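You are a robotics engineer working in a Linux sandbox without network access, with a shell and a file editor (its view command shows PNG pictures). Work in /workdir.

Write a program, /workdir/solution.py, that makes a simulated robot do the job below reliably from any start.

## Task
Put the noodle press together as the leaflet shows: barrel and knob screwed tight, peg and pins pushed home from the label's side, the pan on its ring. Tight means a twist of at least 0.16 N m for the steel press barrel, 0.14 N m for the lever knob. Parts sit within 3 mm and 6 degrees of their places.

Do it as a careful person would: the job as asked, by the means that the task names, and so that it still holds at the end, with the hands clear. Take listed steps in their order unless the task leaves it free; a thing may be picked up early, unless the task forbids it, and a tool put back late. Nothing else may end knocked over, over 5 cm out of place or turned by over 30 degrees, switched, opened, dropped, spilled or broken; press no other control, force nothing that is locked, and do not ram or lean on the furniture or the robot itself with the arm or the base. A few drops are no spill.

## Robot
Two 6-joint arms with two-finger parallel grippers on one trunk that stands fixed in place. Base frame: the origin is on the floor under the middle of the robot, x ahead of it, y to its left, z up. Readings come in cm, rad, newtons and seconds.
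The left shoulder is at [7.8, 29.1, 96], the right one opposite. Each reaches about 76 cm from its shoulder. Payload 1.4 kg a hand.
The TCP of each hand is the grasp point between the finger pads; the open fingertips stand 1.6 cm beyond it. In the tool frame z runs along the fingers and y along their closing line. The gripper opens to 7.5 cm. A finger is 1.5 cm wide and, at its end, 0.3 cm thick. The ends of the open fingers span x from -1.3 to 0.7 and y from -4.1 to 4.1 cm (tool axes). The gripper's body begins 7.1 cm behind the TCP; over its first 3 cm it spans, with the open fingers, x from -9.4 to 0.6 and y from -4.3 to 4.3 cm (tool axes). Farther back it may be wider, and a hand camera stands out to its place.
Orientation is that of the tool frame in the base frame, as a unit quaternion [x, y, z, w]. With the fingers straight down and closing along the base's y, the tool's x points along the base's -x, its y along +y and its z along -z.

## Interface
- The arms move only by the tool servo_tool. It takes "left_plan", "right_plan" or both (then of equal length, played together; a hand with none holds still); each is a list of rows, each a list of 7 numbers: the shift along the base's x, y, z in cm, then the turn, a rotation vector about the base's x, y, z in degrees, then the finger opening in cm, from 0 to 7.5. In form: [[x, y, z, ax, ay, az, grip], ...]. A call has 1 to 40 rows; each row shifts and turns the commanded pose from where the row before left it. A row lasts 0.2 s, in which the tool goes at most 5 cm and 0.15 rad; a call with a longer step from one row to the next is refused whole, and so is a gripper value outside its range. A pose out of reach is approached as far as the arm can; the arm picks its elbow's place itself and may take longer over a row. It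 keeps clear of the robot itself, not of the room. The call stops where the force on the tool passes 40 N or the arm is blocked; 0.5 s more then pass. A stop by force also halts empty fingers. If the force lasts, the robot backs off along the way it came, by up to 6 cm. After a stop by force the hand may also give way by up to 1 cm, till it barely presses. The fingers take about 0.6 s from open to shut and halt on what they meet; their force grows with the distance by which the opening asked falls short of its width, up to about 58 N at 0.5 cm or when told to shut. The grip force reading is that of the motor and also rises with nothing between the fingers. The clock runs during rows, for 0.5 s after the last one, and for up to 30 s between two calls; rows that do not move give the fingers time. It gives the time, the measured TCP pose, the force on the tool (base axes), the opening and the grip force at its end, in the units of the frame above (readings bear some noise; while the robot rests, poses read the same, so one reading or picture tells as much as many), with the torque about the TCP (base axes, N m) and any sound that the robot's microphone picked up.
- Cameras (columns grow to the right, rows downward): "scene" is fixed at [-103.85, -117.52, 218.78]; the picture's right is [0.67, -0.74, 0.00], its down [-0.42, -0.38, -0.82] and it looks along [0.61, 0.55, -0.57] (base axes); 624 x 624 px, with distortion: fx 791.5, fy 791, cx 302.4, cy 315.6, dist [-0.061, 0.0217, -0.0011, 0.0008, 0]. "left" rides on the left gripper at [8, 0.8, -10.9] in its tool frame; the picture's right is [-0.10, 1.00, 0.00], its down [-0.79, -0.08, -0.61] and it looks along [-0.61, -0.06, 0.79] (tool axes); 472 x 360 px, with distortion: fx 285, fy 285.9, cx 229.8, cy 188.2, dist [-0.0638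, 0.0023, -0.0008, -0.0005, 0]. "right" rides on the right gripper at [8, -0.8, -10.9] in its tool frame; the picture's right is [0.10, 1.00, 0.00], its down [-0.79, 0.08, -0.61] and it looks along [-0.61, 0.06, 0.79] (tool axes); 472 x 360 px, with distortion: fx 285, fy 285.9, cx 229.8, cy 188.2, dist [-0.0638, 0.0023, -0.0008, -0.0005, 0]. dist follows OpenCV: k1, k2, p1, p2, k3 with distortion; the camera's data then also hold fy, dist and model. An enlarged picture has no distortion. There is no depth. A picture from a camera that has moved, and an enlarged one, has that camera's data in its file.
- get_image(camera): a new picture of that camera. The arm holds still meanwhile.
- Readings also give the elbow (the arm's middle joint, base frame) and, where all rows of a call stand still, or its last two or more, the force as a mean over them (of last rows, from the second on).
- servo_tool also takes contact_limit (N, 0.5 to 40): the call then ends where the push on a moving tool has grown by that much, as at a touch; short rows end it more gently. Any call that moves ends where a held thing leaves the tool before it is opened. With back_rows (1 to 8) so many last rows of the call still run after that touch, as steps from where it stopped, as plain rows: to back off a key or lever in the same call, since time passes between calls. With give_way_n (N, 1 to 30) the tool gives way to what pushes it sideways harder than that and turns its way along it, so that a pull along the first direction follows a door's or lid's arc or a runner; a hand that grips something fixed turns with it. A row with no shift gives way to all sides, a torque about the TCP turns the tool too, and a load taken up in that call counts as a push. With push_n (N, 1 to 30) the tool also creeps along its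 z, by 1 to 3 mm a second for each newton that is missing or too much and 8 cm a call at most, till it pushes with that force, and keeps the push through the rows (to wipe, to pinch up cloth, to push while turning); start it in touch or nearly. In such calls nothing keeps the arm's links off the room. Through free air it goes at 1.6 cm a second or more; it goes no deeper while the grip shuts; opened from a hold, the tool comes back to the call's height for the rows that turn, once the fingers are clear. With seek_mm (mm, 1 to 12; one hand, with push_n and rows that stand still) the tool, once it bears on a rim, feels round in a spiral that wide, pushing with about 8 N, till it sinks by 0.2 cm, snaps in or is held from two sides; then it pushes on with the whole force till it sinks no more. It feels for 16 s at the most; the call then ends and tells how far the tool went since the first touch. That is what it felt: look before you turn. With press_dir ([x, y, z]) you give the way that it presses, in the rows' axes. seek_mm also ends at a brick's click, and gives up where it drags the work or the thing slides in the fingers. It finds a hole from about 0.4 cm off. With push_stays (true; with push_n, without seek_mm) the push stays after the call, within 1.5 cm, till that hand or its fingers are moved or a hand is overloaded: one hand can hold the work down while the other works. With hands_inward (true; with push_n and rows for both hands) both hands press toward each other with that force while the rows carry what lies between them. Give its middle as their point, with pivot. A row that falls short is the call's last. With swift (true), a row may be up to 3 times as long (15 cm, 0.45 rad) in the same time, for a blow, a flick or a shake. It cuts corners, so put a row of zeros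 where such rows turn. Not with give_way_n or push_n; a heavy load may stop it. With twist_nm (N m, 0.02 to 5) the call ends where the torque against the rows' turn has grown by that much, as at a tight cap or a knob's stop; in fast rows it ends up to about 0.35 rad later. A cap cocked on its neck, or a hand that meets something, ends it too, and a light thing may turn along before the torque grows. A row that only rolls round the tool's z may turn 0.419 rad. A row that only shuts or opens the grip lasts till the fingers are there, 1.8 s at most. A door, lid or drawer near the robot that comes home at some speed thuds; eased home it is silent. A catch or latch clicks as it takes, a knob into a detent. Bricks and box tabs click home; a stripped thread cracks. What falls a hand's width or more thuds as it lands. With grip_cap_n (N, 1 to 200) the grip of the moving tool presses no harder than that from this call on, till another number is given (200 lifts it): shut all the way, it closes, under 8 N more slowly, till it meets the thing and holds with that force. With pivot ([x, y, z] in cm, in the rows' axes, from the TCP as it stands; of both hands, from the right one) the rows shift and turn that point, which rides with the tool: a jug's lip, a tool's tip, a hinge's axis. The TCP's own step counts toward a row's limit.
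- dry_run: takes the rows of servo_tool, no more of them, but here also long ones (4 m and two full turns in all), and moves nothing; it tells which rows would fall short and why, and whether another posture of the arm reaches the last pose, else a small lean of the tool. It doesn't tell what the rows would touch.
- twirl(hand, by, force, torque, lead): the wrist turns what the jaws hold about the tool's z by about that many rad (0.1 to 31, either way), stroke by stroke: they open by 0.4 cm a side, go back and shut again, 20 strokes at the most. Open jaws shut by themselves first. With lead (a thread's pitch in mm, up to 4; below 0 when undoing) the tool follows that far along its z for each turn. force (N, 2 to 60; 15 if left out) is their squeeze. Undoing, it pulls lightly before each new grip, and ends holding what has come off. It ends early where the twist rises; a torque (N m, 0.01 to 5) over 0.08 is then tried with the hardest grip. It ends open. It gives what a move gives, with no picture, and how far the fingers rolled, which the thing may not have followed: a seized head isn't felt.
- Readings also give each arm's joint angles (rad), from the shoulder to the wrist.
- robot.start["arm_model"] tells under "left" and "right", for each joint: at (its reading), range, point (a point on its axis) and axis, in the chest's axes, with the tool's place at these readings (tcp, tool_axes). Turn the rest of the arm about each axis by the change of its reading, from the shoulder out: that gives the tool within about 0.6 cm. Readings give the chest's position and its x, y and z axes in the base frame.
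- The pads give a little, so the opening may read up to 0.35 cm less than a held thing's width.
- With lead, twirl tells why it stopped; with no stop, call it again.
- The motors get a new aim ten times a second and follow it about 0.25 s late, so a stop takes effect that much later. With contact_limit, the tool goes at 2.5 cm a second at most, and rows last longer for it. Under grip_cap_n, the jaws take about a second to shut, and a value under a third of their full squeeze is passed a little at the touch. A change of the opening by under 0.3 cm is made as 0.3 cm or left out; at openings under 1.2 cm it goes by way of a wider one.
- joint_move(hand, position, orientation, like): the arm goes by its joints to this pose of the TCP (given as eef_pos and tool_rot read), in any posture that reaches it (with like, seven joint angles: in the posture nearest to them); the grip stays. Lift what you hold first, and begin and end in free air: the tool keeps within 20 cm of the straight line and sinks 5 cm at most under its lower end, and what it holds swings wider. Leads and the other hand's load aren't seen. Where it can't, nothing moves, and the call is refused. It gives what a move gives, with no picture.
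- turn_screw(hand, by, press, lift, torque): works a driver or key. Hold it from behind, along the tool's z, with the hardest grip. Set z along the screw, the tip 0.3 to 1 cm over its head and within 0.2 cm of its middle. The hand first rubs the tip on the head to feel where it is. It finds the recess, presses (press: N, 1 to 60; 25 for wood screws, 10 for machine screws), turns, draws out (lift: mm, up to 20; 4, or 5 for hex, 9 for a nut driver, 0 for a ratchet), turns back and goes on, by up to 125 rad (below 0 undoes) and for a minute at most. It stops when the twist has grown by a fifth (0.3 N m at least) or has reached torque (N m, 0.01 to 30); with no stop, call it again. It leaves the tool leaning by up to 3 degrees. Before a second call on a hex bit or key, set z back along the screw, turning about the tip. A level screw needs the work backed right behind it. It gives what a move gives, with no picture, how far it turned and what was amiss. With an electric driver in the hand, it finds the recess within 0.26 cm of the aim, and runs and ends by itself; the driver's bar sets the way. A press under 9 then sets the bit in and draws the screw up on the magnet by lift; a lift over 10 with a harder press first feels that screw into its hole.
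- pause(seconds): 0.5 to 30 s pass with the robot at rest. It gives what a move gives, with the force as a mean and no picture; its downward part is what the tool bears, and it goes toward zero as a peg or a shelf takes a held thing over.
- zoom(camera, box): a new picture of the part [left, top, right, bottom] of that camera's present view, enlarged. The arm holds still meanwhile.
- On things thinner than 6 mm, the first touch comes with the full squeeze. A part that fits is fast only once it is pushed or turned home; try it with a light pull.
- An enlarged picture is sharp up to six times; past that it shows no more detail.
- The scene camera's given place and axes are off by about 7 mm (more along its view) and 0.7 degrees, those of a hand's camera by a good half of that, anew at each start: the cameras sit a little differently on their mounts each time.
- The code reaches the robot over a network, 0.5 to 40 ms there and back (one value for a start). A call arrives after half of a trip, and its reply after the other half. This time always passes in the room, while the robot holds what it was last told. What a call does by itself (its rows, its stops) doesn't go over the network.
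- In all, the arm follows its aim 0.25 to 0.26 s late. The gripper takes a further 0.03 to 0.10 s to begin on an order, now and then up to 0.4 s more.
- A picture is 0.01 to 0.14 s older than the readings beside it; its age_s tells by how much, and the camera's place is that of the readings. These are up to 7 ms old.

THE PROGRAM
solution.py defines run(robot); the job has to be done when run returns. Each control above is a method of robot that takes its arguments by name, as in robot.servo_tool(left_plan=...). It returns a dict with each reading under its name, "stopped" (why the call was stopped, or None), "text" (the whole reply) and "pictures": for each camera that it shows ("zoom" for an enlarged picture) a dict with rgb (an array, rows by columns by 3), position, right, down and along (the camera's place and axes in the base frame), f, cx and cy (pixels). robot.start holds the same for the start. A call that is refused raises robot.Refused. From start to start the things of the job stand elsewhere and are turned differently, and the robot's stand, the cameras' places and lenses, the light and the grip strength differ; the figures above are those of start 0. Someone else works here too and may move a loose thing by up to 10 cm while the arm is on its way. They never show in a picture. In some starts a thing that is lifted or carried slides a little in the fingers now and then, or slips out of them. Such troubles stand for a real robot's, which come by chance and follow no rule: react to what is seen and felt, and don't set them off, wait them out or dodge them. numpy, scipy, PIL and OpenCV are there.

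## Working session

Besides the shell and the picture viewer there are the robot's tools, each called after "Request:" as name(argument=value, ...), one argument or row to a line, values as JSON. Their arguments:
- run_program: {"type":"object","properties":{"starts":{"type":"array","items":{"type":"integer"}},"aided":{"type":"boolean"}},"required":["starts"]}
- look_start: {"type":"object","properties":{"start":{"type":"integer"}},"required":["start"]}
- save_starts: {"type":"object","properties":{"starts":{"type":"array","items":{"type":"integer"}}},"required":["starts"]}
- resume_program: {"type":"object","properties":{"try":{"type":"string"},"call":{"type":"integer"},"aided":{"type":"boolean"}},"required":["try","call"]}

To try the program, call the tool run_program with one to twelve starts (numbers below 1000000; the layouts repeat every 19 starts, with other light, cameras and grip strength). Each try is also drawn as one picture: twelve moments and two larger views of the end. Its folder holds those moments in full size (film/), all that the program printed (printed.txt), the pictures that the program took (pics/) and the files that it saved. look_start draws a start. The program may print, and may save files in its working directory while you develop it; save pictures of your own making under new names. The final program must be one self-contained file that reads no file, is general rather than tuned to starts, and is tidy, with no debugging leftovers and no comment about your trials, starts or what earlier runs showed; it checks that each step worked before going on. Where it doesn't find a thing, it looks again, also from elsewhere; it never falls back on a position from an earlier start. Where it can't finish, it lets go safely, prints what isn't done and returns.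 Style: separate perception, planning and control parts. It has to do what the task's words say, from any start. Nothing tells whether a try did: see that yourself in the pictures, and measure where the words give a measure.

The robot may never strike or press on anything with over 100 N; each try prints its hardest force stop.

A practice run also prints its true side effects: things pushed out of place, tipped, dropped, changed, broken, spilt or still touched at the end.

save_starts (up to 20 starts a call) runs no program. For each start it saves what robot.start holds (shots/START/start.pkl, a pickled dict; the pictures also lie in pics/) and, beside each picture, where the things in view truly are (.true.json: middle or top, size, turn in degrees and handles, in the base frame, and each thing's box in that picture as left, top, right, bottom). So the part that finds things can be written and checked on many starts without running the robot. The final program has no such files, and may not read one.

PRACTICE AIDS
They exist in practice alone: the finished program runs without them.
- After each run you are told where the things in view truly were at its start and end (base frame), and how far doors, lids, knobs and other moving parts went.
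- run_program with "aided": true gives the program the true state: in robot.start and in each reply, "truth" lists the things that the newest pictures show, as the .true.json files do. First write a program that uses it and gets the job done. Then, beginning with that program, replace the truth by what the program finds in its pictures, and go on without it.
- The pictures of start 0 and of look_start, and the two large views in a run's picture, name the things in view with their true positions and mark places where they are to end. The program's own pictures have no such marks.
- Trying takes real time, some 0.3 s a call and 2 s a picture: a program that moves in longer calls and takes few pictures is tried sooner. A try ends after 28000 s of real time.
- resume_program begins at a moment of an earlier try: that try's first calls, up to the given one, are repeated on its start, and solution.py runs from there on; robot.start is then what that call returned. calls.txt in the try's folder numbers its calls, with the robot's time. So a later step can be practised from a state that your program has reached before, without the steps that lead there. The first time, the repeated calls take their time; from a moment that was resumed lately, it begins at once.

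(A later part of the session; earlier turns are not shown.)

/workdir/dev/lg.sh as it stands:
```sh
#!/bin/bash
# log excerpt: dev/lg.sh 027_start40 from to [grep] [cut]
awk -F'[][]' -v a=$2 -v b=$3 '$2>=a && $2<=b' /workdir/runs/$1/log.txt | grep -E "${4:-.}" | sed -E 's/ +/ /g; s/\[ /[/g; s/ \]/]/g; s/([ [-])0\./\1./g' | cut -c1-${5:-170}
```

```bash
cd /workdir && cat src/f_control.py src/h_main.py
```

```text
# ======================================================================================
# Control
# ======================================================================================

STIFFNESS = np.array([80.0, 80.0, 80.0, 10.0, 10.0, 10.0])
DEAD_BAND = np.array([0.006, 0.020, 0.014, 0.016, 0.016, 0.011])
JOINT_SETS = np.array(list(itertools.product((0.0, 1.0), repeat=6)))[1:]


class Arm:
    """One arm's state. Each joint trails its aim by a bias and, either way, by its friction.

    The doubt that the robot's commanded pose still matches the aim grows with each move."""

    def __init__(self, hand, reply):
        self.hand, self.calibration = hand, Calibration(hand)
        self.bias, self.friction, self.heading = np.zeros(6), DEAD_BAND.copy(), np.zeros(6)
        self.grip, self.aim, self.pressing, self.trail = 7.5, None, np.zeros(6), []
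        self.held, self.held_width, self.weight, self.doubt = None, 0.0, 0.0, 0.0
        self.tool_read = self.read = self.width = self.stance = None
        self.note(reply)
        self.camera = inv(forward(hand, self.read)) @ camera_pose(reply["pictures"][hand])

    def note(self, reply):
        hand = self.hand
        tool = frame(Rotation.from_quat(reply[hand + "_tool_rot"]).as_matrix(), reply[hand + "_eef_pos"])
        self.width, self.torque = reply[hand + "_grip_width"], np.array(reply[hand + "_torque"])
        self.force = np.array(reply.get(hand + "_mean force", reply[hand + "_contact_force"]))
        read, trust = np.delete(reply[hand + "_joint angles"], 2), np.repeat([0.07, 1.0], 3)
        slopes = jacobian(hand, read) * trust[:, None]
        miss = pose_error(forward(hand, read), tool) * trust
        self.read, self.tool_read = read + np.linalg.solve(slopes.T @ slopes + 0.7 * np.eye(6), slopes.T @ miss), tool
        if self.aim is None:
            self.aim = self.read.copy()
        self.stance = Stance(self.calibration, self.read, self.strain(), self.width)

    def strain(self):
        return np.clip(2 * (self.aim - self.read - self.bias) / self.friction, -1, 1)

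    def joints(self):
        return self.stance.joints()

    def tool(self):
        return self.calibration.forward(self.joints())

    def holds(self):
        return self.width > 0.3 * self.held_width

    def yield_to(self, q, force, torque=np.zeros(3), point=np.zeros(3)):
        """How far the aims have to lead for the tool to exert a force (N) and torque (N m)."""
        return jacobian(self.hand, q, point).T @ np.r_[np.asarray(force) / 100, torque] / STIFFNESS

    def wrench(self, force, point):
        """A force at a point on the tool, as a force and a torque about the TCP."""
        return np.r_[force, np.cross(self.tool()[:3, :3] @ point, force) / 100]

    def lead(self, q):
        """What the aims need beyond friction to keep the arm at q with its load."""
        if self.held is None:
            return self.bias
        middle = apply(self.held.local(), self.held.shape.middle)
        return self.bias + self.yield_to(q, self.weight * Z, point=middle)

    def aims_along(self, path, wrenches=np.zeros(6), ease=False):
        """Aims for rows of true joint angles and of wrenches.

        A joint that need not move keeps its aim, or is eased so that it does not break loose by itself."""
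        aims, aim, reached = [], self.aim - self.pressing, self.joints()
        if ease:
            aim = np.clip(aim, self.rest_aim() - 0.55 * self.friction, self.rest_aim() + 0.55 * self.friction)
        wrenches = np.broadcast_to(wrenches, np.shape(path))
        self.heading = np.zeros(6)
        for i, q in enumerate(path):
            ahead = path[min(i + 2, len(path) - 1)] - reached
            moves = (np.abs(ahead) > 0.0012) | (self.heading * (q - reached) > 0)
            self.heading = np.where(moves, np.sign(np.where(np.abs(q - reached) > 0.002, q - reached, ahead)), self.heading)
            wanted = self.calibration.read_joints(q, self.heading) + self.lead(q) + self.friction * self.heading
            aim, reached = np.where(moves, wanted, aim), np.where(moves, q, reached)
            self.pressing = self.yield_to(q, wrenches[i, :3], wrenches[i, 3:]) if wrenches[i].any() else np.zeros(6)
            aims.append(aim + self.pressing)
        return np.array(aims)

    def learn(self, before):
        """After a move through free air, correct bias and friction by how far the joints trail."""
        trail = self.aim - self.read - self.lead(self.joints()) - self.friction * self.heading
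        stuck = np.abs(self.read - before) < 0.0015
        self.doubt += 2.0 * (np.abs(trail * self.heading) > 0.012 + DEAD_BAND).any()
        trail = np.clip(trail + 0.002 * stuck * self.heading, -0.02, 0.02) * np.abs(self.heading)
        self.bias = np.clip(self.bias + 0.45 * trail, -1.5 * DEAD_BAND, 1.5 * DEAD_BAND)
        self.friction = np.clip(self.friction + 0.15 * trail * self.heading, 0.4 * DEAD_BAND, 2 * DEAD_BAND)

    def rest_aim(self):
        return self.read + self.lead(self.joints())


def rows_between(a, b, grip):
    step = pose_error(a, b)
    count = int(max(norm(step[:3]) / 4.8, norm(step[3:]) / 0.145)) + 1
    return [[*map(float, step[:3] / count), *map(float, step[3:] / count / DEG), float(grip)]] * count


def paced(hand, corners, speed):
    """Joint angles for each row along a path that slows down at its corners."""
    path = []
    for a, b in zip(corners, corners[1:]):
        tools = forward(hand, np.linspace(a, b, 9))
        steps = np.array([pose_error(s, t) for s, t in zip(tools, tools[1:])])
        rows = max(8 * norm(steps[:, :3]).max() / 4.0, 8 * norm(steps[:, 3:]).max() / 0.125, np.abs(b - a).max() / 0.12)
        count = int(rows / speed + 2.5)
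        pace = np.minimum(np.minimum(np.arange(count), np.arange(count)[::-1]) + 1, 3)
        path += list(a + np.outer(np.cumsum(pace) / pace.sum(), b - a))


class Rig:
    """The robot: both arms and the cameras."""

    def __init__(self, robot):
        self.robot, self.speed = robot, 1.0
        self.arms = {hand: Arm(hand, robot.start) for hand in HANDS}
        self.scene_mount = Unknown(spread6((0.8, 0.8, 1.5), 0.8))

    def other(self, arm):
        return self.arms[HANDS[1 - HANDS.index(arm.hand)]]

    def note(self, reply):
        for arm in self.arms.values():
            arm.note(reply)

    def as_picture(self, data, camera):
        stances = {hand: arm.stance for hand, arm in self.arms.items()}
        if camera == "scene":
            return Picture(data, camera, stances, self.scene_mount)
        arm = self.arms[camera]
        return Picture(data, camera, stances, arm.calibration.mount, forward(camera, arm.read))

    def picture(self, camera, box=None):
        if box is None:
            reply, name = self.robot.get_image(camera=camera), camera
        else:
            reply, name = self.robot.zoom(camera=camera, box=[int(v) for v in box]), "zoom"
        return self.as_picture(reply["pictures"][name], camera)

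    def close_up(self, picture, point, span=15.0):
        """An enlarged part of a picture that has just been taken, about span cm wide around a point."""
        seen = apply(inv(picture.pose()), point)
        half = np.clip(span / 2 * picture.focal[0] / seen[2], 60, 150) * picture.size / picture.size[0]
        middle = np.clip(picture.project(seen), half, picture.size - half)
        return self.picture(picture.camera, np.r_[middle - half, middle + half])

    def play(self, aims, rest=0, **stops):
        """Send rows of joint aims to one arm or both. A stop raises Halted; a row out of reach just ends the move."""
        plans = {}
        for arm, joints in aims.items():
            joints = np.clip(np.vstack([arm.aim, joints]), JOINT_LOW + 0.005, JOINT_HIGH - 0.005)
            tools, arm.aim = forward(arm.hand, joints), joints[-1]
            arm.doubt += np.abs(np.diff(joints, axis=0)).max(1).sum() / 6
            plans[arm] = [row for a, b in zip(tools, tools[1:]) for row in rows_between(a, b, arm.grip)]
        length = max(len(rows) for rows in plans.values()) + rest
        for arm, rows in plans.items():
            rows += [[0.0] * 6 + [float(arm.grip)]] * (length - len(rows))
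        for i in range(0, length, 40):
            reply = self.robot.servo_tool(**{arm.hand + "_plan": rows[i:i + 40] for arm, rows in plans.items()}, **stops)
            self.note(reply)
            if reply["stopped"]:
                for arm in self.arms.values():
                    arm.aim, arm.pressing, arm.doubt = arm.read.copy(), np.zeros(6), 2.0
                raise Halted(str(reply["stopped"]))
            if "out of reach" in reply["text"]:
                for arm in aims:
                    arm.aim, arm.pressing, arm.doubt = arm.read.copy(), np.zeros(6), 2.0
                    self.set_aim(arm, arm.rest_aim())
                break

    def set_aim(self, arm, aim):
        """Rows only shift the commanded pose; a move by the joints sets it outright."""
        tool = forward(arm.hand, aim)
        with contextlib.suppress(self.robot.Refused):
            reply = self.robot.joint_move(hand=arm.hand, position=tool[:3, 3].tolist(), like=np.insert(aim, 2, 0).tolist(),
                                          orientation=Rotation.from_matrix(tool[:3, :3]).as_quat().tolist())
            say("set_aim", arm.hand, (1e3 * (aim - arm.read)).round(), (1e3 * (aim - np.delete(reply[arm.hand + "_joint angles"], 2))).round())
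            arm.aim, arm.pressing, arm.doubt = aim, np.zeros(6), 2.0 * bool(reply["stopped"])
            self.note(reply)

    def follow(self, paths, free=True):
        """Move along rows of true joint angles; free says that nothing is being touched."""
        before = {arm: arm.read for arm in paths}
        self.play({arm: arm.aims_along(path, ease=free) for arm, path in paths.items()}, rest=int(free))
        for arm in paths:
            if arm.held and not arm.holds():
                raise Halted("the %s has slipped out" % arm.held.kind)
            if free:
                arm.learn(before[arm])

    def travel(self, arm, corners):
        """A long move through free air."""
        arm.bias, arm.trail = 0.5 * arm.bias, corners
        if arm.doubt >= 2:
            self.set_aim(arm, arm.rest_aim())
        self.follow({arm: paced(arm.hand, corners, min(self.speed, 0.75 if arm.held else 1.0))})
        if arm.doubt >= 1 and np.abs(arm.joints() - corners[-1]).max() < 0.12:
            self.set_aim(arm, arm.aim)
        if np.abs(arm.joints() - corners[-1]).max() > 0.06:
            raise Halted("the %s arm has not arrived" % arm.hand)

    def line(self, arm, targets, pace=1.2):
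        """True joint angles along straight lines of the tool, at most pace cm a row."""
        tools = [arm.tool()]
        for target in targets:
            step = pose_error(tools[-1], target)
            count = int(max(norm(step[:3]), 15 * norm(step[3:])) / pace + 1.5)
            t = np.arange(1, count + 1) / count
            tools += [blend(tools[-1], target, share) for share in 0.6 * t + 0.2 * (1 - np.cos(np.pi * t))]
        path = arm.calibration.inverse(np.array(tools[1:]))
        if np.isnan(path).any():
            raise Stuck("out of the %s arm's reach" % arm.hand)
        return path

    def glide(self, arm, *targets, pace=1.2, free=True):
        self.follow({arm: self.line(arm, targets, pace)}, free)

    def settle(self, arm, target, point=np.zeros(3), within=0.1, angle=1.0, axis=Z, along=0.15, spin=None, tries=8):
        """Bring a point on the tool to its target by nudging the joints that help most.

        Along an axis, and for the spin about it, other tolerances may hold."""
        scale = np.eye(6) / np.repeat([within, angle * DEG], 3)
        scale[:3, :3] += np.outer(axis, axis) * (1 / along - 1 / within)
        scale[3:, 3:] += np.outer(axis, axis) * (1 / (spin or angle) - 1 / angle) / DEG
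        miss = np.zeros(6)
        for attempt in itertools.count():
            before, miss = miss, scale @ pose_error(arm.tool(), target, point)
            has_jumped = norm(miss) > 3 and norm(miss - before) > 1.5
            if norm(miss) < 1 + 0.07 * attempt or attempt >= tries + 3 * has_jumped:
                return norm(miss)
            slopes = scale @ jacobian(arm.hand, arm.joints(), point) * JOINT_SETS[:, None]
            steps = np.linalg.pinv(slopes) @ miss
            jerks = (0.0025 + 0.0015 * (steps * arm.strain() <= 0)) * JOINT_SETS
            expected = norm(miss - (slopes @ steps[..., None])[..., 0]) ** 2 + ((slopes * jerks[:, None]) ** 2).sum((1, 2))
            expected += 3 * (np.abs(steps) < 0.0015).sum(1, where=JOINT_SETS > 0)
            step = steps[expected.argmin()]
            self.follow({arm: np.linspace(arm.joints(), arm.joints() + step, 2 + int(np.abs(step).max() / 0.03))[1:]})

    def nudge(self, arm, step):
        """Shift the joints' aims, whether or not the joints have followed so far."""
        self.play({arm: arm.aim + np.outer([0.5, 1.0], step)})

    def press(self, moves, **stops):
        """Move along rows of true joint angles against something that takes the given wrenches."""
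        self.play({arm: arm.aims_along(path, wrenches) for arm, (path, wrenches) in moves.items()}, rest=1, **stops)

    def set_grip(self, arm, width):
        arm.grip = width
        self.play({arm: [arm.aim]})
        if width > 0 and abs(arm.width - width) > 0.4:
            self.play({arm: [arm.aim]}, rest=2)

    def relax(self, *arms):
        """Take the aims back to where the arms are, so that they press on nothing."""
        self.play({arm: np.linspace(arm.aim, arm.rest_aim(), 3 + int(np.abs(arm.aim - arm.read).max() / 0.05))[1:]
                   for arm in arms})
        for arm in arms:
            arm.pressing = np.zeros(6)


def run(robot):
    job = Job(robot)
    try:
        job.persist(job.take_stock)
        job.persist(job.place_stand)
        for step in SEQUENCE:
            job.persist(job.install, step)
    except (Stuck, robot.Refused) as trouble:
        print("Gave up: %s." % trouble)
    finally:
        job.stand_back()
    undone = [step.name for step in STEPS if step.name not in job.done]
    print("Not done: %s." % ", ".join(undone) if undone else "The noodle press is put together.")
```

```bash
cd /workdir && sed -n 312,612p src/g_job.py
```

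```text
        for tool, force in ((way[1], -3.5 * Z), (way[3], -3.5 * Z + 1.5 * unit(pull))):
            self.rig.press({arm: (self.rig.line(arm, [moved(tool, -0.2 * Z)], 0.6), arm.wrench(force, touch))})
            say("pull", body.kind, arm.hand, pose_error(tool, arm.tool(), touch)[:3], arm.force)
        stand_on_bench(body, moved(body.pose(), pull), on_top(1.0, 10))
        self.rig.relax(arm)
        self.rig.glide(arm, moved(arm.tool(), 4 * Z))
        self.refind(body, [self.rig.picture(arm.hand)], 1.0, 10)

    def relay(self, body, keep_out, waiting=()):
        """Put a part elsewhere on the bench, upright if it can be; else move one that hems it in, or pull it nearer."""
        rests = rest_poses(body.kind)[:1] + halfway_poses(body.kind, body.pose())
        for leeway in (0.0, 0.35, 0.7):
            for rest in rests:
                transfer = self.planner.relay(body, rest, self.next_step(body), keep_out, waiting, leeway)
                if transfer:
                    say("relay", body.kind, transfer.arm.hand, place_of(transfer.spot), transfer.cost, leeway)
                    self.pick(transfer)
                    return self.put_down(transfer.arm, transfer.spot)
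                transfers = rest is rests[0] and body.is_upset() and self.planner.handover(body, leeway)
                if transfers:
                    say("handover", body.kind, transfers[0].arm.hand, transfers[0].spot[:3, 3], [t.grasp[:3, 2:].T.ravel() for t in transfers])
                    return self.hand_over(*transfers)
            if leeway == 0.35:
                blockers = [b for b in self.planner.blockers(body) if b not in waiting]
                if blockers:
                    return self.relay(blockers[0], keep_out, (*waiting, body))
                slide = self.planner.slide(body)
                if slide:
                    return self.pull_nearer(body, *slide)
        raise Stuck("no way to take the " + body.kind)

    # ---- moving the stand

    def drag(self, transfer, places):
        """Slide the stand by its post, stretch by stretch, with a look after each."""
        arm, stand = transfer.arm, self.room.stand
        self.grip(transfer)
        grasp = inv(stand.pose()) @ arm.tool()
        for stretch in np.array_split(places[1:], len(places) // 7 + 1) + [places[-1:]]:
            try:
                path = self.rig.line(arm, bench_poses(stretch) @ grasp, pace=1.5)
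                tools = arm.calibration.forward(np.vstack([arm.joints(), path]))
                self.rig.press({arm: (path, sliding_wrenches(tools @ inv(grasp), tools[:, :3, 3])[1:])})
            except Stuck:
                break
            finally:
                stand_on_bench(stand, on_bench(*place_of(arm.tool() @ inv(grasp))), on_top(0.7, 4, lean=1.0))
            quality, _ = fit([self.rig.picture(arm.hand)], [stand], self.room.bodies)[stand]
            say("drag lag", pose_error(arm.tool(), tools[-1]), arm.width, quality, stand.error.value)
            place = place_of(stand.pose())
            stand_on_bench(stand, on_bench(*place), on_top(0.7, 4))
            grasp = inv(stand.pose()) @ arm.tool()
            if (quality < 0.35 or norm((place - stretch[-1])[:2]) + 15 * abs(wrap(place[2] - stretch[-1][2])) > 4
                    or norm(grasp[:3, 3] - transfer.grasp[:3, 3]) > 0.9 or arm.width > transfer.width + 0.35):
                break
        self.let_go(arm)
        self.refind(stand, [self.rig.picture(arm.hand)])

    def place_stand(self):
        for _ in range(20):
            if self.planner.stand_is_placed():
                return
            places, blocking = self.planner.stand_route()
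            blocking = blocking or self.planner.shadowed()
            say("route", places[0], len(places), [b.kind for b in blocking])
            if blocking:
                self.relay(blocking[0], places)
            else:
                self.drag(*self.planner.strokes(places, first_only=True)[0])

    # ---- putting a part into the press

    def fetch(self, step):
        """Take up a step's part in a grasp that serves at the press, from a better place if need be."""
        self.place_stand()
        for leeway in (0.0, 0.0, 0.5, 0.5, 0.5):
            bodies = [b for b in self.room.loose() if b.kind == step.kind]
            if not bodies:
                self.room.missing.append(step.kind)
                raise Stuck("can't find the " + step.kind)
            transfers = [t for t in (self.planner.direct(b, step, leeway) for b in bodies) if t]
            if transfers:
                transfer = min(transfers, key=lambda t: t.cost)
                say("fetch", step.name, transfer.arm.hand, transfer.cost, transfer.grasp[:3, 2], "eye", round(np.arccos(-unit(apply(transfer.grasp, EYE))[1]) / DEG))
                self.pick(transfer)
                return transfer.arm
            self.relay(bodies[self.planner.random.integers(len(bodies))], place_of(self.room.stand.pose())[None])
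        raise Stuck("no grasp of the %s reaches the press" % step.kind)

    def inward(self, step):
        return self.room.stand.pose()[:3, :3] @ step.inward

    def guidance(self, step):
        """How far the parts that guide a step stand off their places, where its part meets them."""
        tip = apply(step.way[1], step.tip)
        guides = [self.room.seated[name] for name in step.guides]
        offset = sum((apply(b.pivot @ twist(b.error.value) @ inv(b.pivot), tip) - tip for b in guides), np.zeros(3))
        return offset / max(len(guides), 1)

    def way(self, arm, step):
        """The tool's poses on its part's way into the press, and the part's tip on the tool."""
        held = arm.held.local()
        return self.room.stand.pose() @ moved(step.way, self.guidance(step)) @ inv(held), apply(held, step.tip)

    def shortfall(self, arm, step):
        way, tip = self.way(arm, step)
        return pose_error(arm.tool(), way[-1], tip)[:3] @ self.inward(step)

    def watch(self, arm, step, point=None):
        """Bring the other hand's camera to where it sees the part meet the press, or a point of the press, from a new side."""
        other, inward = self.rig.other(arm), self.inward(step)
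        way = self.way(arm, step)[0] if arm.held else np.array([arm.tool()] * 2)
        self.focus = apply(self.room.stand.pose(), apply(step.way[1], step.tip) if point is None else point)
        points = self.focus - np.outer([-0.2, 1.5, 4.0] if arm.held and step.kind in DRIVEN else [-0.1, 0.7, 1.7], inward)
        eyes = [(way[1] @ arm.camera)[:3, 3]] + [p.pose()[:3, 3] for p in self.sights if p.camera == other.hand][:1]
        other.grip = 0.0
        self.go(other, self.planner.view(other, points, (16, 40), [unit(self.focus - eye) for eye in eyes] + [0.6 * inward],
                                         [self.room.seated.get(step.name)], arm.calibration.inverse(way),
                                         lowest=30 if step.kind == "pin" else 12))

    def look(self, *arms):
        """Add a picture and a close-up from each of these hands to the sights that still hold."""
        wide = [self.rig.picture(arm.hand) for arm in arms]
        earlier = [p for p in self.sights if not any(p.stance is arm.stance for arm in arms)]
        self.sights = wide + [self.rig.close_up(p, self.focus) for p in wide] + earlier[-4:]

    def measure(self, arm, step, body, spread):
        """Fit the press, the parts that guide a step, and its own part to the sights, all as one arm reads its pose."""
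        stand, slacks = self.room.stand, [p.stance.slack for p in self.sights if p.camera != arm.hand]
        for slack in slacks:
            slack.spread = spread6(0.25, 0.4)
        stand_on_bench(stand, on_bench(*place_of(stand.pose())), spread6((0.4, 0.4, 0.2), (0.3, 0.3, 1.5)))
        body.loosen(spread)
        guides = [self.room.seated[name] for name in step.guides]
        found = fit_jointly(self.sights, [stand, *guides, body], self.room.bodies, slacks)
        say("measure", [(round(q, 2), n) for q, n in found.values()], "stand", stand.error.value, "part", body.error.value,
            "slack", slacks[0].value, "guides", self.guidance(step))
        if max(quality * (count > 25) for quality, count in (found[b] for b in [stand, *guides])) < 0.4:
            self.room.lose(stand)
            raise Stuck("the stand is not where it was")
        return found[body]

    def line_up(self, arm, step):
        """Bring the held part to wait before its place, in that of its like turns which suits the arm best."""
        stand, body, other = self.room.stand, arm.held, self.rig.other(arm)
        for _ in range(3):
            costs = self.planner.seat_costs(arm, step, body, inv(body.local())[None], np.array([arm.held_width]),
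                                            stand.pose(), leeway=0.7 if step.kind in DRIVEN else 0.5)[0]
            say("line up", step.name, costs.min())
            if np.isinf(costs.min()):
                break
            body.rest = body.rest @ inv(SYMMETRY[step.kind][costs.argmin()])
            self.begin_way(arm, stand.pose() @ step.route @ inv(body.local()))
            self.sights = []
            self.watch(arm, step.stages[0])
            self.look(arm, other)
            slid = self.check_hold(arm, self.sights)
            if step.kind in SCREWED and body.local()[2, 2] > -np.cos(6 * DEG):
                break
            if slid < 1.2:
                self.measure(arm, step.stages[0], body, HELD_SPREAD)
                return
        self.put_away(arm)
        raise Stuck("the %s sits badly in the fingers" % body.kind)

    def approach(self, arm, step, aside=np.zeros(3)):
        """One joint alone moves the tip along a sure line, as friction locks the others.

        Gives the pose to hover at, that joint's step for each cm inward, and the line's direction."""
        way, tip = self.way(arm, step)
        q = arm.calibration.inverse(moved(way[1], aside + (step.hover + 0.1) * self.inward(step)))
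        if np.isnan(q).any():
            raise Stuck("out of the %s arm's reach" % arm.hand)
        slopes = jacobian(arm.hand, q, tip)[:3, :3].T
        joint = np.abs(unit(slopes) @ self.inward(step)).argmax()
        lead = np.eye(6)[joint] / (slopes[joint] @ self.inward(step))
        return arm.calibration.forward(q - (step.hover + 0.1) * lead), lead, unit(slopes[joint])

    def aim(self, arm, step, aside):
        """Bring the held part to hover right before its place, till a new look changes little."""
        for looks in range(5):
            if looks:
                self.look(arm, self.rig.other(arm))
                self.measure(arm, step, arm.held, 0.5 * HELD_SPREAD)
            (target, _, line), tip = self.approach(arm, step, aside), self.way(arm, step)[1]
            miss = pose_error(arm.tool(), target, tip)
            if norm(pose_error(arm.tool(), target)[:3]) > 0.7:
                self.rig.glide(arm, target, pace=0.6)
            self.rig.settle(arm, target, tip, 0.3, 1.3, axis=line, along=0.5, spin=step.spin, tries=3)
            left = self.rig.settle(arm, target, tip, step.aim, 2.0, axis=line, along=0.3, spin=step.spin, tries=12)
            if looks and left < 2 and norm(np.cross(miss[:3], line)) < 0.2 and norm(miss[3:]) < 3 * DEG:
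                break
        miss = pose_error(arm.tool(), target, tip)
        say("miss", in_stand(self, miss[:3] - line * (miss[:3] @ line)), in_stand(self, miss[3:]) / DEG, "line", in_stand(self, line), looks, left)

    def off_line(self, arm, step):
        """The shift that would bring the part's tip onto its way, in the directions in which that is narrow."""
        (way, tip), axes = self.way(arm, step), self.room.stand.pose()[:3, :3]
        return axes @ (step.narrow * (pose_error(arm.tool(), way[2], tip)[:3] @ axes))

    def touch(self, arm, step, wanted):
        """Advance the part till it is no more than wanted short of its seat, or stays on the rim."""
        lead, short, lag = self.approach(arm, step)[1], self.shortfall(arm, step), 0.0
        first = max(short - step.depth - 0.25, 0.1)
        self.rig.follow({arm: arm.joints() + np.outer([0.5, 1.0], first * lead)}, free=False)
        for _ in range(12):
            before, short = short, self.shortfall(arm, step)
            lag = (lag + 0.2 - (before - short)) * (before - short < 0.15)
            say("feel", round(step.depth - short, 2), round(lag, 2), in_stand(self, pose_error(self.way(arm, step)[0][-1], arm.tool(), self.way(arm, step)[1])[:3]))
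            if short < wanted or lag > (0.3 if short < step.depth + 0.2 else 0.7):
                break
            self.rig.nudge(arm, 0.2 * lead)

    def stir(self, arm, step, push, sway):
        """Sway the part's tip on the rim, and lean it toward its line while it is pushed inward; forces in N."""
        inward, tip, off = self.inward(step), self.way(arm, step)[1], self.off_line(arm, step)
        across, wrenches = np.cross(inward, self.room.stand.pose()[:3, 0]), []
        for i in range(20):
            side = sway * turn(inward, 0.7 * abs(i - 9))[:3, :3] @ across + off / max(norm(off), 0.15)
            wiggle = arm.wrench(side, tip) + np.r_[0, 0, 0, 0.33 * np.sin(1.1 * i) * inward] * (step.kind not in DRIVEN)
            wrenches.append(min((19 - i) / 3, 1) * wiggle + arm.wrench(push * inward, tip))
        self.rig.press({arm: (np.tile(arm.joints(), (20, 1)), np.array(wrenches))})
        say("stirred", round(step.depth - self.shortfall(arm, step), 2), in_stand(self, pose_error(self.way(arm, step)[0][-1], arm.tool(), tip)[:3]))

    def feel_in(self, arm, step):
        """Bring the part's tip to the rim and, with a stir if need be, past it; tells whether it has passed."""
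        wanted = max(step.depth - 0.45, 0.1)
        self.touch(arm, step, wanted)
        if step.kind in SCREWED:
            return norm(self.off_line(arm, step)) < 0.5
        for push, sway, reach in STIRS[:step.stirs]:
            if self.shortfall(arm, step) > wanted and norm(self.off_line(arm, step)) < reach:
                self.stir(arm, step, push, sway)
        if step.kind not in DRIVEN:
            return self.shortfall(arm, step) < max(wanted, 0.35) and norm(self.off_line(arm, step)) < 0.6
        self.sights = []
        self.look(arm, self.rig.other(arm))
        self.measure(arm, step, arm.held, 0.3 * HELD_SPREAD)
        say("seen", round(step.depth - self.shortfall(arm, step), 2), in_stand(self, -self.off_line(arm, step)))
        return self.shortfall(arm, step) < step.depth - 0.25 and norm(self.off_line(arm, step)) < 0.25

    def push_in(self, arm, step):
        """Advance a part that has passed the rim with as much force as it takes; tells whether it is home."""
        (*_, goal), tip = self.way(arm, step)
        inward, force, sliding, short = self.inward(step), 0.0, 0.0, self.shortfall(arm, step)
        berth = self.room.stand.pose()[:3, :3] @ step.berth
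        for _ in range(24):
            before, aim = short, max(short - 1.2, -0.25)
            target = moved(goal, berth * (aim > 0.3) - aim * inward)
            self.rig.press({arm: (self.rig.line(arm, [target], 0.4), arm.wrench(force * inward, tip))})
            short = self.shortfall(arm, step)
            say("push", round(force, 1), "at", in_stand(self, pose_error(goal, arm.tool(), tip)[:3]), in_stand(self, pose_error(goal, arm.tool())[3:]) / DEG, "F", in_stand(self, arm.force))
            sliding = force if before - short > 0.3 else sliding
            most = sliding + step.firm if short < 0.2 else 24.0 if short < step.depth - 0.7 else 10.0
            if before - short < 0.1 and force >= most or short < (-0.45 if step.firm else 0.3):
                break
            force = np.clip(force + min(5 * (short - aim - 0.15), 4) + 4 * (short < 0.2), 0, max(most, force))
        for force in (2.0, 3.5, 5.0) if berth.any() and short < 0.35 else ():
            self.rig.press({arm: (self.rig.line(arm, [goal], 0.4), arm.wrench(-force * unit(berth), tip))})
            say("snug", in_stand(self, pose_error(goal, arm.tool(), tip)[:3]))
            if pose_error(goal, arm.tool(), tip)[:3] @ unit(berth) < 0.05:
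                break
        return short < 0.35 and (short > -0.45 or not step.firm)

    def back_up(self, arm, step):
        """Bring the other hand's fingertips to the far face of the press; gives its pose and their point."""
        other, stand, inward = self.rig.other(arm), self.room.stand, self.inward(step)
        tool, touch = self.planner.backing(other, step, arm.calibration.inverse(self.way(arm, step)[0][1:]))
        other.grip = BACKINGS[step.name][1]
        self.go(other, other.calibration.inverse(moved(tool, 4.0 * inward)))
        self.rig.glide(other, moved(tool, 1.5 * inward), pace=0.8)
        other.stance.slack.spread = spread6(0.3, 0.4)
        seen = fit([self.rig.picture(other.hand)], [stand, *self.room.seated.values()], self.room.bodies, [other.stance.slack], fixed=True)
        say("backer", [(round(q, 2), n) for q, n in seen.values()], other.stance.slack.value, (inv(stand.pose()) @ tool)[:3, :3].T.ravel())
        tool = tool @ inv(twist(other.stance.slack.value))
        self.rig.glide(other, moved(tool, 0.3 * inward), pace=0.5)
        self.rig.settle(other, moved(tool, 0.2 * inward), touch, within=0.25, angle=2.0, axis=inward, along=0.15, tries=3)
        return tool, touch

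    def drive(self, arm, step):
        """Push a peg or pin in while the other hand pushes back; tells whether it is seen to be home."""
        (*_, goal), tip = self.way(arm, step)
        other, inward, short = self.rig.other(arm), self.inward(step), self.shortfall(arm, step)
        tool, touch = self.back_up(arm, step)
        body, force, balance = arm.held, 0.0, 0.0
        try:
            for _ in range(60):
                before, target = short, moved(goal, -max(short - 0.5, -0.3) * inward)
                self.rig.press({arm: (self.rig.line(arm, [target], 0.3), arm.wrench(force * inward, tip)),
                                other: (other.joints()[None], other.wrench(-max(force + balance, 0) * inward, touch))})
                miss = pose_error(arm.tool(), goal, tip)[:3]
                yielded = pose_error(tool, other.tool(), touch)[:3] @ inward
                short = miss @ inward + max(yielded, 0) * (force > 3)
                say("drive", force, balance, "at", in_stand(self, -miss), in_stand(self, pose_error(goal, arm.tool())[3:]) / DEG, "F", in_stand(self, arm.force),
                    "back", in_stand(self, pose_error(tool, other.tool(), touch)[:3]), "F", in_stand(self, other.force))
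                balance = np.clip(balance + 4 * (yielded - np.clip(yielded, -0.35, 0.15)) * (force > 0), -3, 5)
                stalled = before - short < 0.2
                if stalled and force >= (np.clip(1.6 * body.drag + 2, 12, 30) if short < 0.25 else 30):
                    break
                if norm(np.cross(miss, inward)) > 0.8 or yielded > 1.2:
                    break
```

```bash
cd /workdir && ls runs | grep ^051; cat dev/lq.sh; bash dev/lq.sh 051_start143 1120 1420 | grep -vE "set_aim|stroke|shove" | cut -c1-210 | head -120
```

```text
051_start140
051_start141
051_start142
051_start143
051_start145
051_start146
051_start147
051_start148
051_start149
051_start150
051_start151
051_start154
bash /workdir/dev/lg.sh "$1" $2 $3 "${4:-.}" 400 | grep -v "leads\|set_aim" | sed 's/stand \[.*part/part/; s/slack.*guides/guides/' | cut -c1-${5:-170}
[1121] measure [(0.73, 618), (0.76, 672), (0.81, 307)] part [.09 -.1 .02 .01 . .] guides [.1 -.13 -.02]
[1121] inspect knob .81 [.1 -.11 .02] [.33 .25 .]
[1121] CHECKPOINT knob real 2689 s
[1128] measure [(0.67, 740), (0.74, 456), (0.64, 259)] part [-.03 .01 -.03 .02 . -.02] guides [-. .02 .03]
[1128] inspect fork pin .64 [-.03 .01 -.03] [1.02 . -1.1]
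[1128] CHECKPOINT fork pin again12 real 2697 s
[1135] measure [(0.68, 603), (0.66, 556), (0.76, 242)] part [.11 -.4 -.03 -.02 -. -.01] guides [.05 -.01 .]
[1135] inspect pivot pin .76 [.11 -.4 -.03] [-1.09 -. -.61]
[1138] measure [(0.68, 811), (0.67, 771), (0.77, 329)] part [.11 -.42 -.01 -.01 -. -.01] guides [.05 -.02 -.]
[1138] inspect pivot pin .77 [.11 -.42 -.01] [-.38 -. -.71]
[1138] TROUBLE the pivot pin is off its seat
[1146] measure [(0.66, 563), (0.71, 540), (0.75, 253)] part [.01 .02 -. .03 -. .01] guides [.07 .04 .01]
[1146] inspect pivot pin .75 [.11 -.38 -.03] [.42 -. -.29]
[1149] measure [(0.66, 804), (0.72, 832), (0.76, 382)] part [.01 -.04 -.02 .03 -. .01] guides [.07 -.02 .03]
[1149] inspect pivot pin .76 [.12 -.44 -.04] [.42 -. -.23]
[1152] closing False [-.05 .09 -.04]
[1153] grip pin left 1.48 [-.05 .11 -.06 . -. -.]
[1156] backer [(0.66, 136), (0.0, 0), (0.0, 0), (0.0, 0), (0.6, 216), (0.76, 80), (0.0, 0), (0.82, 63), (0.0, 0), (0.7, 142), (0.0, 0)] [-.13 -.06 -.08 . -. .] [.74 -.64 
[1158] drive .0 .0 at [-.01 -.2 .06] [.28 -.46 .28] F [-5.82 -5.11 -.58] back [-.09 .32 .07] F [11.33 4.25 2.67]
[1159] drive 2.0 .0 at [.02 .09 .04] [.09 -.42 .29] F [-5.03 -5.56 -.58] back [.06 -.02 .06] F [11.16 4.86 1.67]
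[1160] drive 2.0 .0 at [.02 .09 .02] [.1 -.44 .27] F [-2.62 -5.29 1.12] back [.06 -.03 .06] F [11.25 4.83 2.67]
[1161] drive 4.0 .0 at [.07 .28 .04] [.13 -.44 .14] F [-4.95 -6.14 -.38] back [.13 -.18 .08] F [10.34 5.98 2.47]
[1162] drive 6.0 .0 at [.12 .32 .06] [.17 -.2 -.07] F [-3.86 -7.37 -.17] back [.22 -.34 .12] F [8.15 6.72 1.77]
[1163] drive 8.0 .0 at [.14 .39 .1] [.22 -.07 -.18] F [2.49 -8.83 -3.38] back [.28 -.44 .13] F [10.91 9.55 1.76]
[1164] drive 10.0 -.37 at [.11 .35 .06] [.22 -.5 -.12] F [8.25 -6.86 -1.] back [.31 -.51 .13] F [9.96 9.64 2.56]
[1165] drive 12.0 -1.01 at [.15 .39 .12] [.26 -.51 -.22] F [-5.44 -10.28 .94] back [.34 -.57 .14] F [8.79 11.45 2.36]
[1173] measure [(0.67, 518), (0.76, 449), (0.45, 132)] part [-.48 .01 -.11 -.01 .2 .01] guides [.07 .12 .01]
[1173] inserted pivot pin True False short by .32
[1177] backer [(0.67, 118), (0.0, 0), (0.0, 0), (0.0, 0), (0.67, 215), (0.85, 79), (0.0, 0), (0.82, 56), (0.0, 0), (0.69, 133), (0.0, 0)] [-.11 .05 .02 .01 -. .] [.74 -.6
[1180] drive .0 .0 at [.04 -.12 .12] [.4 -.46 .49] F [-.22 -3.51 -2.19] back [-.02 .22 .08] F [9.81 2.5 2.77]
[1181] drive 2.0 .0 at [.1 -.1 .01] [.02 -.69 .44] F [8.2 -4.22 -.91] back [.28 -.2 .09] F [11.81 5.34 1.96]
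[1182] drive 4.0 .0 at [.13 -.03 .03] [.01 -.65 .31] F [5.92 -6.71 .4] back [.34 -.27 .08] F [11.57 6.54 2.26]
[1183] drive 6.0 .0 at [.16 .02 .01] [.09 -.79 .35] F [7.63 -8.55 -.] back [.4 -.38 .13] F [9.55 7.41 1.96]
[1184] drive 8.0 -.13 at [.17 .07 .06] [.18 -.76 .26] F [7.54 -10.25 -.6] back [.44 -.47 .15] F [3.27 6.76 1.68]
[1185] drive 10.0 -.6 at [.23 .14 .07] [.2 -.81 .15] F [7.73 -11.32 -.7] back [.48 -.54 .15] F [9.55 9.92 3.06]
[1186] drive 12.0 -1.34 at [.25 .2 .13] [.31 -.85 .11] F [5.92 -13.48 -2.19] back [.52 -.6 .16] F [10.8 11.56 2.35]
[1194] measure [(0.66, 486), (0.71, 413), (0.59, 82)] part [-1.23 -.06 -.76 . -.08 .] guides [.05 .15 .03]
[1194] inserted pivot pin True False short by 1.69
[1197] backer [(0.67, 115), (0.0, 0), (0.0, 0), (0.0, 0), (0.69, 215), (0.84, 79), (0.0, 0), (0.83, 56), (0.0, 0), (0.66, 133), (0.0, 0)] [-.06 .02 .05 .01 -. -.] [.74 -.
[1199] drive .0 .0 at [-.06 -1.67 -1.09] [-2.18 -.3 .16] F [1.88 .06 .3] back [.02 .29 .05] F [10.45 2.22 2.6]
[1207] measure [(0.68, 465), (0.77, 529), (0.57, 121)] part [-.35 .02 -.17 -.01 -.02 .] guides [.03 .11 .03]
[1207] inserted pivot pin True False short by 2.02
[1211] backer [(0.67, 117), (0.0, 0), (0.0, 0), (0.0, 0), (0.66, 216), (0.84, 82), (0.0, 0), (0.83, 64), (0.0, 0), (0.68, 140), (0.0, 0)] [-.1 -.02 .05 . . -.] [.74 -.64 
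[1213] drive .0 .0 at [.08 -2. -1.24] [-2.97 -.06 -.12] F [-5.39 .4 -2.3] back [-.01 .3 .14] F [11.3 2.36 1.7]
[1221] measure [(0.68, 444), (0.72, 411), (0.67, 107)] part [.06 .01 -.15 -. -.01 .] guides [.04 .08 .02]
[1221] inserted pivot pin True False short by 2.05
[1224] backer [(0.68, 122), (0.0, 0), (0.0, 0), (0.0, 0), (0.65, 215), (0.83, 79), (0.0, 0), (0.82, 69), (0.0, 0), (0.67, 135), (0.0, 0)] [-.07 .04 .14 .01 . .] [.74 -.64
[1226] drive .0 .0 at [.13 -2.09 -1.16] [-2.85 -.51 -.11] F [3.49 1.74 -1.3] back [-.04 .33 .11] F [6.28 1.62 2.9]
[1234] measure [(0.69, 493), (0.74, 545), (0.55, 140)] part [.34 .02 -.27 -. .01 .] guides [.05 .04 .01]
[1234] inserted pivot pin True False short by 2.05
[1237] backer [(0.65, 137), (0.0, 0), (0.0, 0), (0.0, 0), (0.54, 216), (0.77, 81), (0.0, 0), (0.81, 63), (0.0, 0), (0.66, 144), (0.0, 0)] [-.13 -.03 .07 . . .] [.74 -.64 
[1239] drive .0 .0 at [.08 -1.98 -.7] [-1.95 -.6 .17] F [-.96 -.45 .4] back [-.06 .28 .18] F [10.46 2.2 1.78]
[1240] drive 2.0 .0 at [.11 -1.84 -.6] [-1.64 -.59 .2] F [-6.38 -4.85 -.28] back [.14 -.17 .14] F [10.16 5.5 2.57]
[1241] drive 4.0 .0 at [.13 -1.78 -.59] [-1.52 -.55 .35] F [-5.4 -7.35 -.18] back [.19 -.26 .17] F [11.69 7.01 2.17]
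[1242] drive 6.0 .0 at [.18 -1.71 -.61] [-1.49 -.54 .24] F [7.71 -6.32 -.7] back [.23 -.37 .19] F [12.02 7.52 2.57]
[1243] drive 8.0 -.08 at [.24 -1.63 -.57] [-1.37 -.78 .17] F [5.8 -9.2 -.49] back [.29 -.47 .21] F [10.74 9.82 2.16]
[1244] drive 10.0 -.57 at [.24 -1.54 -.55] [-1.33 -.81 .13] F [3.41 -12.41 .12] back [.34 -.53 .2] F [6.74 10.92 1.97]
[1245] drive 12.0 -1.29 at [.28 -1.49 -.54] [-1.29 -.8 .04] F [9.16 -12.75 -1.58] back [.38 -.58 .23] F [6.66 10.73 .97]
[1246] drive 14.0 -2.2 at [.32 -1.42 -.52] [-1.21 -.87 -.02] F [5.96 -15.82 -.27] back [.41 -.63 .24] F [10.91 14.44 1.45]
[1247] drive 16.0 -3.0 at [.35 -1.34 -.42] [-1.09 -.87 -.11] F [.53 -17.49 -2.46] back [.44 -.68 .25] F [11.04 15.26 2.15]
[1248] drive 18.0 -3.0 at [.38 -1.24 -.38] [-1.02 -1.02 -.07] F [.47 -19.87 -3.65] back [.47 -.74 .28] F [7.19 16.18 1.25]
[1249] drive 20.0 -3.0 at [.4 -1.18 -.36] [-.96 -1.03 -.17] F [.83 -21.55 -3.05] back [.52 -.83 .29] F [11.66 18.92 2.44]
[1250] drive 22.0 -3.0 at [.43 -1.13 -.36] [-.95 -.95 -.1] F [-3.19 -25.24 -1.04] back [.61 -.93 .31] F [10.09 19.82 1.44]
[1251] drive 24.0 -3.0 at [.46 -1.05 -.3] [-.81 -1. -.16] F [1.88 -26.38 -4.04] back [.66 -1.02 .31] F [11.09 22.34 2.83]
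[1252] drive 26.0 -3.0 at [.44 -.98 -.29] [-.72 -1.19 -.05] F [-.01 -27.95 -1.23] back [.69 -1.11 .35] F [10.14 24.17 2.33]
[1253] drive 28.0 -3.0 at [.5 -.91 -.24] [-.67 -1.2 -.1] F [.29 -30.26 -1.83] back [.74 -1.16 .35] F [10.56 26.38 1.72]
[1254] drive 30.0 -3.0 at [.51 -.85 -.23] [-.63 -1.26 -.13] F [2.65 -32.6 -2.23] back [.8 -1.27 .39] F [9.12 26.58 .83]
[1263] measure [(0.71, 452), (0.73, 562), (0.62, 114)] part [-.06 . -.23 -.01 -.02 .01] guides [.1 .11 .04]
[1263] inserted pivot pin True False short by 2.08
[1266] backer [(0.64, 97), (0.0, 0), (0.0, 0), (0.0, 0), (0.66, 214), (0.83, 78), (0.0, 0), (0.82, 59), (0.0, 0), (0.74, 134), (0.0, 0)] [.04 .69 .11 .01 -. -.01] [.74 -.
[1270] drive .0 .0 at [.16 -2.14 -1.23] [-3.13 -.63 .03] F [-1.92 .27 -4.01] back [.14 .28 -.02] F [.88 1.04 1.5]
[1278] measure [(0.7, 416), (0.77, 495), (0.61, 132)] part [.04 .02 -.06 -.01 . .01] guides [.03 .12 .02]
[1278] inserted pivot pin True False short by 2.25
[1281] backer [(0.66, 115), (0.0, 0), (0.0, 0), (0.0, 0), (0.64, 215), (0.83, 78), (0.0, 0), (0.82, 58), (0.0, 0), (0.68, 141), (0.0, 0)] [-.12 -.03 -.01 . -. .] [.74 -.6
[1283] drive .0 .0 at [.1 -2.18 -.59] [-2.24 -. .1] F [5.29 -.1 -.51] back [.06 .32 .07] F [10.84 3.17 1.29]
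[1284] drive 2.0 .0 at [.08 -2.16 -.57] [-2.05 -.18 .26] F [6.1 -4.8 .39] back [.17 -.19 .07] F [8.69 4.75 1.89]
[1285] drive 4.0 .0 at [.12 -2.12 -.56] [-1.95 -.19 .11] F [7.88 -6.22 .39] back [.2 -.27 .08] F [4.99 5.26 2.19]
[1286] drive 6.0 .0 at [.15 -2.05 -.53] [-1.87 -.42 .11] F [8.01 -8.46 .29] back [.27 -.37 .09] F [1.17 6.25 1.9]
[1287] drive 8.0 -.08 at [.17 -2. -.52] [-1.72 -.4 .08] F [-.29 -12.07 4.3] back [.31 -.46 .12] F [3.72 7.87 .19]
[1288] drive 10.0 -.52 at [.19 -1.92 -.49] [-1.6 -.36 -.] F [1.23 -13.59 4.1] back [.36 -.52 .13] F [6.48 9.73 1.79]
[1289] drive 12.0 -1.2 at [.22 -1.87 -.47] [-1.49 -.49 .01] F [.58 -15.6 4.7] back [.39 -.57 .15] F [6.72 12.57 .79]
[1290] drive 14.0 -2.09 at [.26 -1.81 -.45] [-1.45 -.52 -.06] F [1.34 -17.12 2.8] back [.42 -.62 .15] F [9.36 14.15 .49]
[1291] drive 16.0 -3.0 at [.29 -1.74 -.42] [-1.32 -.59 -.12] F [.46 -18.16 3.5] back [.44 -.68 .18] F [4. 13.09 3.19]
[1292] drive 18.0 -3.0 at [.35 -1.67 -.39] [-1.2 -.66 -.17] F [.51 -21.34 3.8] back [.52 -.77 .17] F [9.55 16.36 2.29]
[1293] drive 20.0 -3.0 at [.39 -1.61 -.39] [-1.16 -.69 -.23] F [2.9 -22.37 2.3] back [.57 -.85 .21] F [7.69 18.36 2.19]
[1294] drive 22.0 -3.0 at [.41 -1.55 -.33] [-1.08 -.67 -.28] F [.62 -24.87 2.5] back [.63 -.94 .22] F [7.41 19.24 1.19]
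[1295] drive 24.0 -3.0 at [.39 -1.46 -.31] [-.86 -.98 -.02] F [-.38 -28.47 5.01] back [.68 -1. .23] F [7.4 20.98 1.39]
[1296] drive 26.0 -3.0 at [.44 -1.36 -.25] [-.72 -.99 -.16] F [9.04 -27.3 -.31] back [.73 -1.1 .26] F [6.79 22.34 2.09]
[1297] drive 28.0 -3.0 at [.47 -1.31 -.23] [-.64 -.99 -.25] F [8.8 -30.14 .3] back [.78 -1.2 .28] F [2.34 24.14 1.29]
[1298] drive 30.0 -3.0 at [.49 -1.26 -.19] [-.65 -1. -.26] F [5.75 -32.42 1.2] back [.83 -1.26 .28] F [8.86 26.89 2.89]
[1306] measure [(0.69, 323), (0.82, 282), (0.6, 126)] part [.16 .01 -.27 -.02 -.02 .01] guides [.03 .16 .02]
[1306] inserted pivot pin True False short by 2.37
[1310] TROUBLE the pivot pin does not go in
[1320] measure [(0.7, 571), (0.71, 343), (0.25, 319)] part [-.23 .55 -.06 -.01 -. .01] guides [.05 .03 .01]
[1320] inspect pivot pin .25 [-.23 -1.84 -.06] [-.73 -. .76]
[1323] measure [(0.68, 853), (0.74, 695), (0.72, 254)] part [.06 2.41 -.01 .05 . -.] guides [.01 .03 -.]
[1323] inspect pivot pin .72 [.06 .03 -.01] [2.77 . -.11]
[1326] closing False [-.09 -.09 .01]
[1327] grip pin left 1.46 [-.1 -.06 -.02 -. . -.01]
[1330] backer [(0.64, 112), (0.0, 0), (0.0, 0), (0.0, 0), (0.59, 268), (0.74, 27), (0.0, 0), (0.71, 64), (0.0, 0), (0.62, 155), (0.0, 0)] [-.01 .07 -.05 . . -.] [.74 -.64
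[1334] drive .0 .0 at [-.08 .14 .22] [.51 -.15 .24] F [-1.64 -2.57 -2.69] back [-.07 .22 -.19] F [8.81 1.8 2.77]
[1335] drive 2.0 .0 at [-.07 .16 .15] [.24 .28 .43] F [-4.38 -3.9 .22] back [.17 -.13 -.16] F [4.18 2.9 2.48]
[1336] drive 4.0 .0 at [-.02 .2 .11] [.17 .19 .24] F [6.76 -5.05 .09] back [.25 -.24 -.16] F [3.91 3.56 2.28]
[1337] drive 6.0 .0 at [.02 .27 .15] [.19 .19 .04] F [5.09 -6.41 -.5] back [.31 -.32 -.14] F [1.26 5.01 .18]
[1338] drive 8.0 .0 at [.06 .31 .18] [.28 .21 -.07] F [6.32 -8.13 -.1] back [.38 -.42 -.15] F [8.54 7.79 2.45]
[1339] drive 10.0 -.28 at [.09 .39 .2] [.31 -.32 -.02] F [5.56 -10.41 .01] back [.44 -.51 -.15] F [5.67 9.22 1.76]
[1340] drive 12.0 -.93 at [.09 .44 .17] [.49 -.42 .05] F [-2.51 -14.34 5.95] back [.47 -.58 -.15] F [4.33 11.43 3.26]
[1341] drive 14.0 -1.86 at [.16 .49 .18] [.56 -.06 -.31] F [-.02 -15.63 2.34] back [.5 -.63 -.14] F [7.1 11.55 2.05]
[1342] drive 16.0 -2.97 at [.15 .44 .21] [.68 -.19 -.19] F [-.44 -14.58 3.94] back [.54 -.65 -.15] F [.62 11.91 .47]
[1343] drive 18.0 -3.0 at [.18 .5 .26] [.75 -.14 -.28] F [6.56 -14.21 -.68] back [.6 -.76 -.13] F [-.23 11.95 1.17]
[1344] drive 20.0 -3.0 at [.21 .56 .27] [.83 -.15 -.34] F [6.46 -16.23 -.67] back [.64 -.83 -.15] F [9.18 16.43 3.33]
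[1345] drive 22.0 -3.0 at [.23 .61 .3] [.93 -.16 -.4] F [7.02 -16.69 -.87] back [.71 -.93 -.12] F [7.47 17.26 2.03]
[1346] drive 24.0 -3.0 at [.27 .66 .31] [.99 -.23 -.44] F [6.49 -20.48 -.16] back [.75 -1.01 -.08] F [9.87 21.89 2.71]
[1347] drive 26.0 -3.0 at [.31 .73 .35] [1.06 -.25 -.52] F [5.38 -21.31 -.46] back [.8 -1.11 -.05] F [5.38 21.3 2.53]
[1348] drive 28.0 -3.0 at [.35 .78 .37] [1.15 -.32 -.59] F [6.85 -22.7 -.56] back [.88 -1.22 -.05] F [5.62 21.85 2.02]
[1349] drive 30.0 -3.0 at [.39 .84 .39] [1.15 -.34 -.65] F [6.01 -23.65 -.95] back [.94 -1.32 -.08] F [8.71 25.54 2.]
[1357] measure [(0.68, 503), (0.73, 458), (0.57, 126)] part [-1.35 .03 -1.36 -. -.07 .] guides [.06 .09 .01]
[1357] inserted pivot pin True False short by 1.91
[1361] backer [(0.66, 114), (0.0, 0), (0.0, 0), (0.0, 0), (0.64, 215), (0.82, 78), (0.0, 0), (0.81, 70), (0.0, 0), (0.72, 134), (0.0, 0)] [-.02 .2 .05 .01 -. -.01] [.74 -
[1364] drive .0 .0 at [-.04 -2.02 -.3] [-1.18 .03 .36] F [1.15 -.89 4.] back [.19 .28 .01] F [7.42 1.86 1.06]
```

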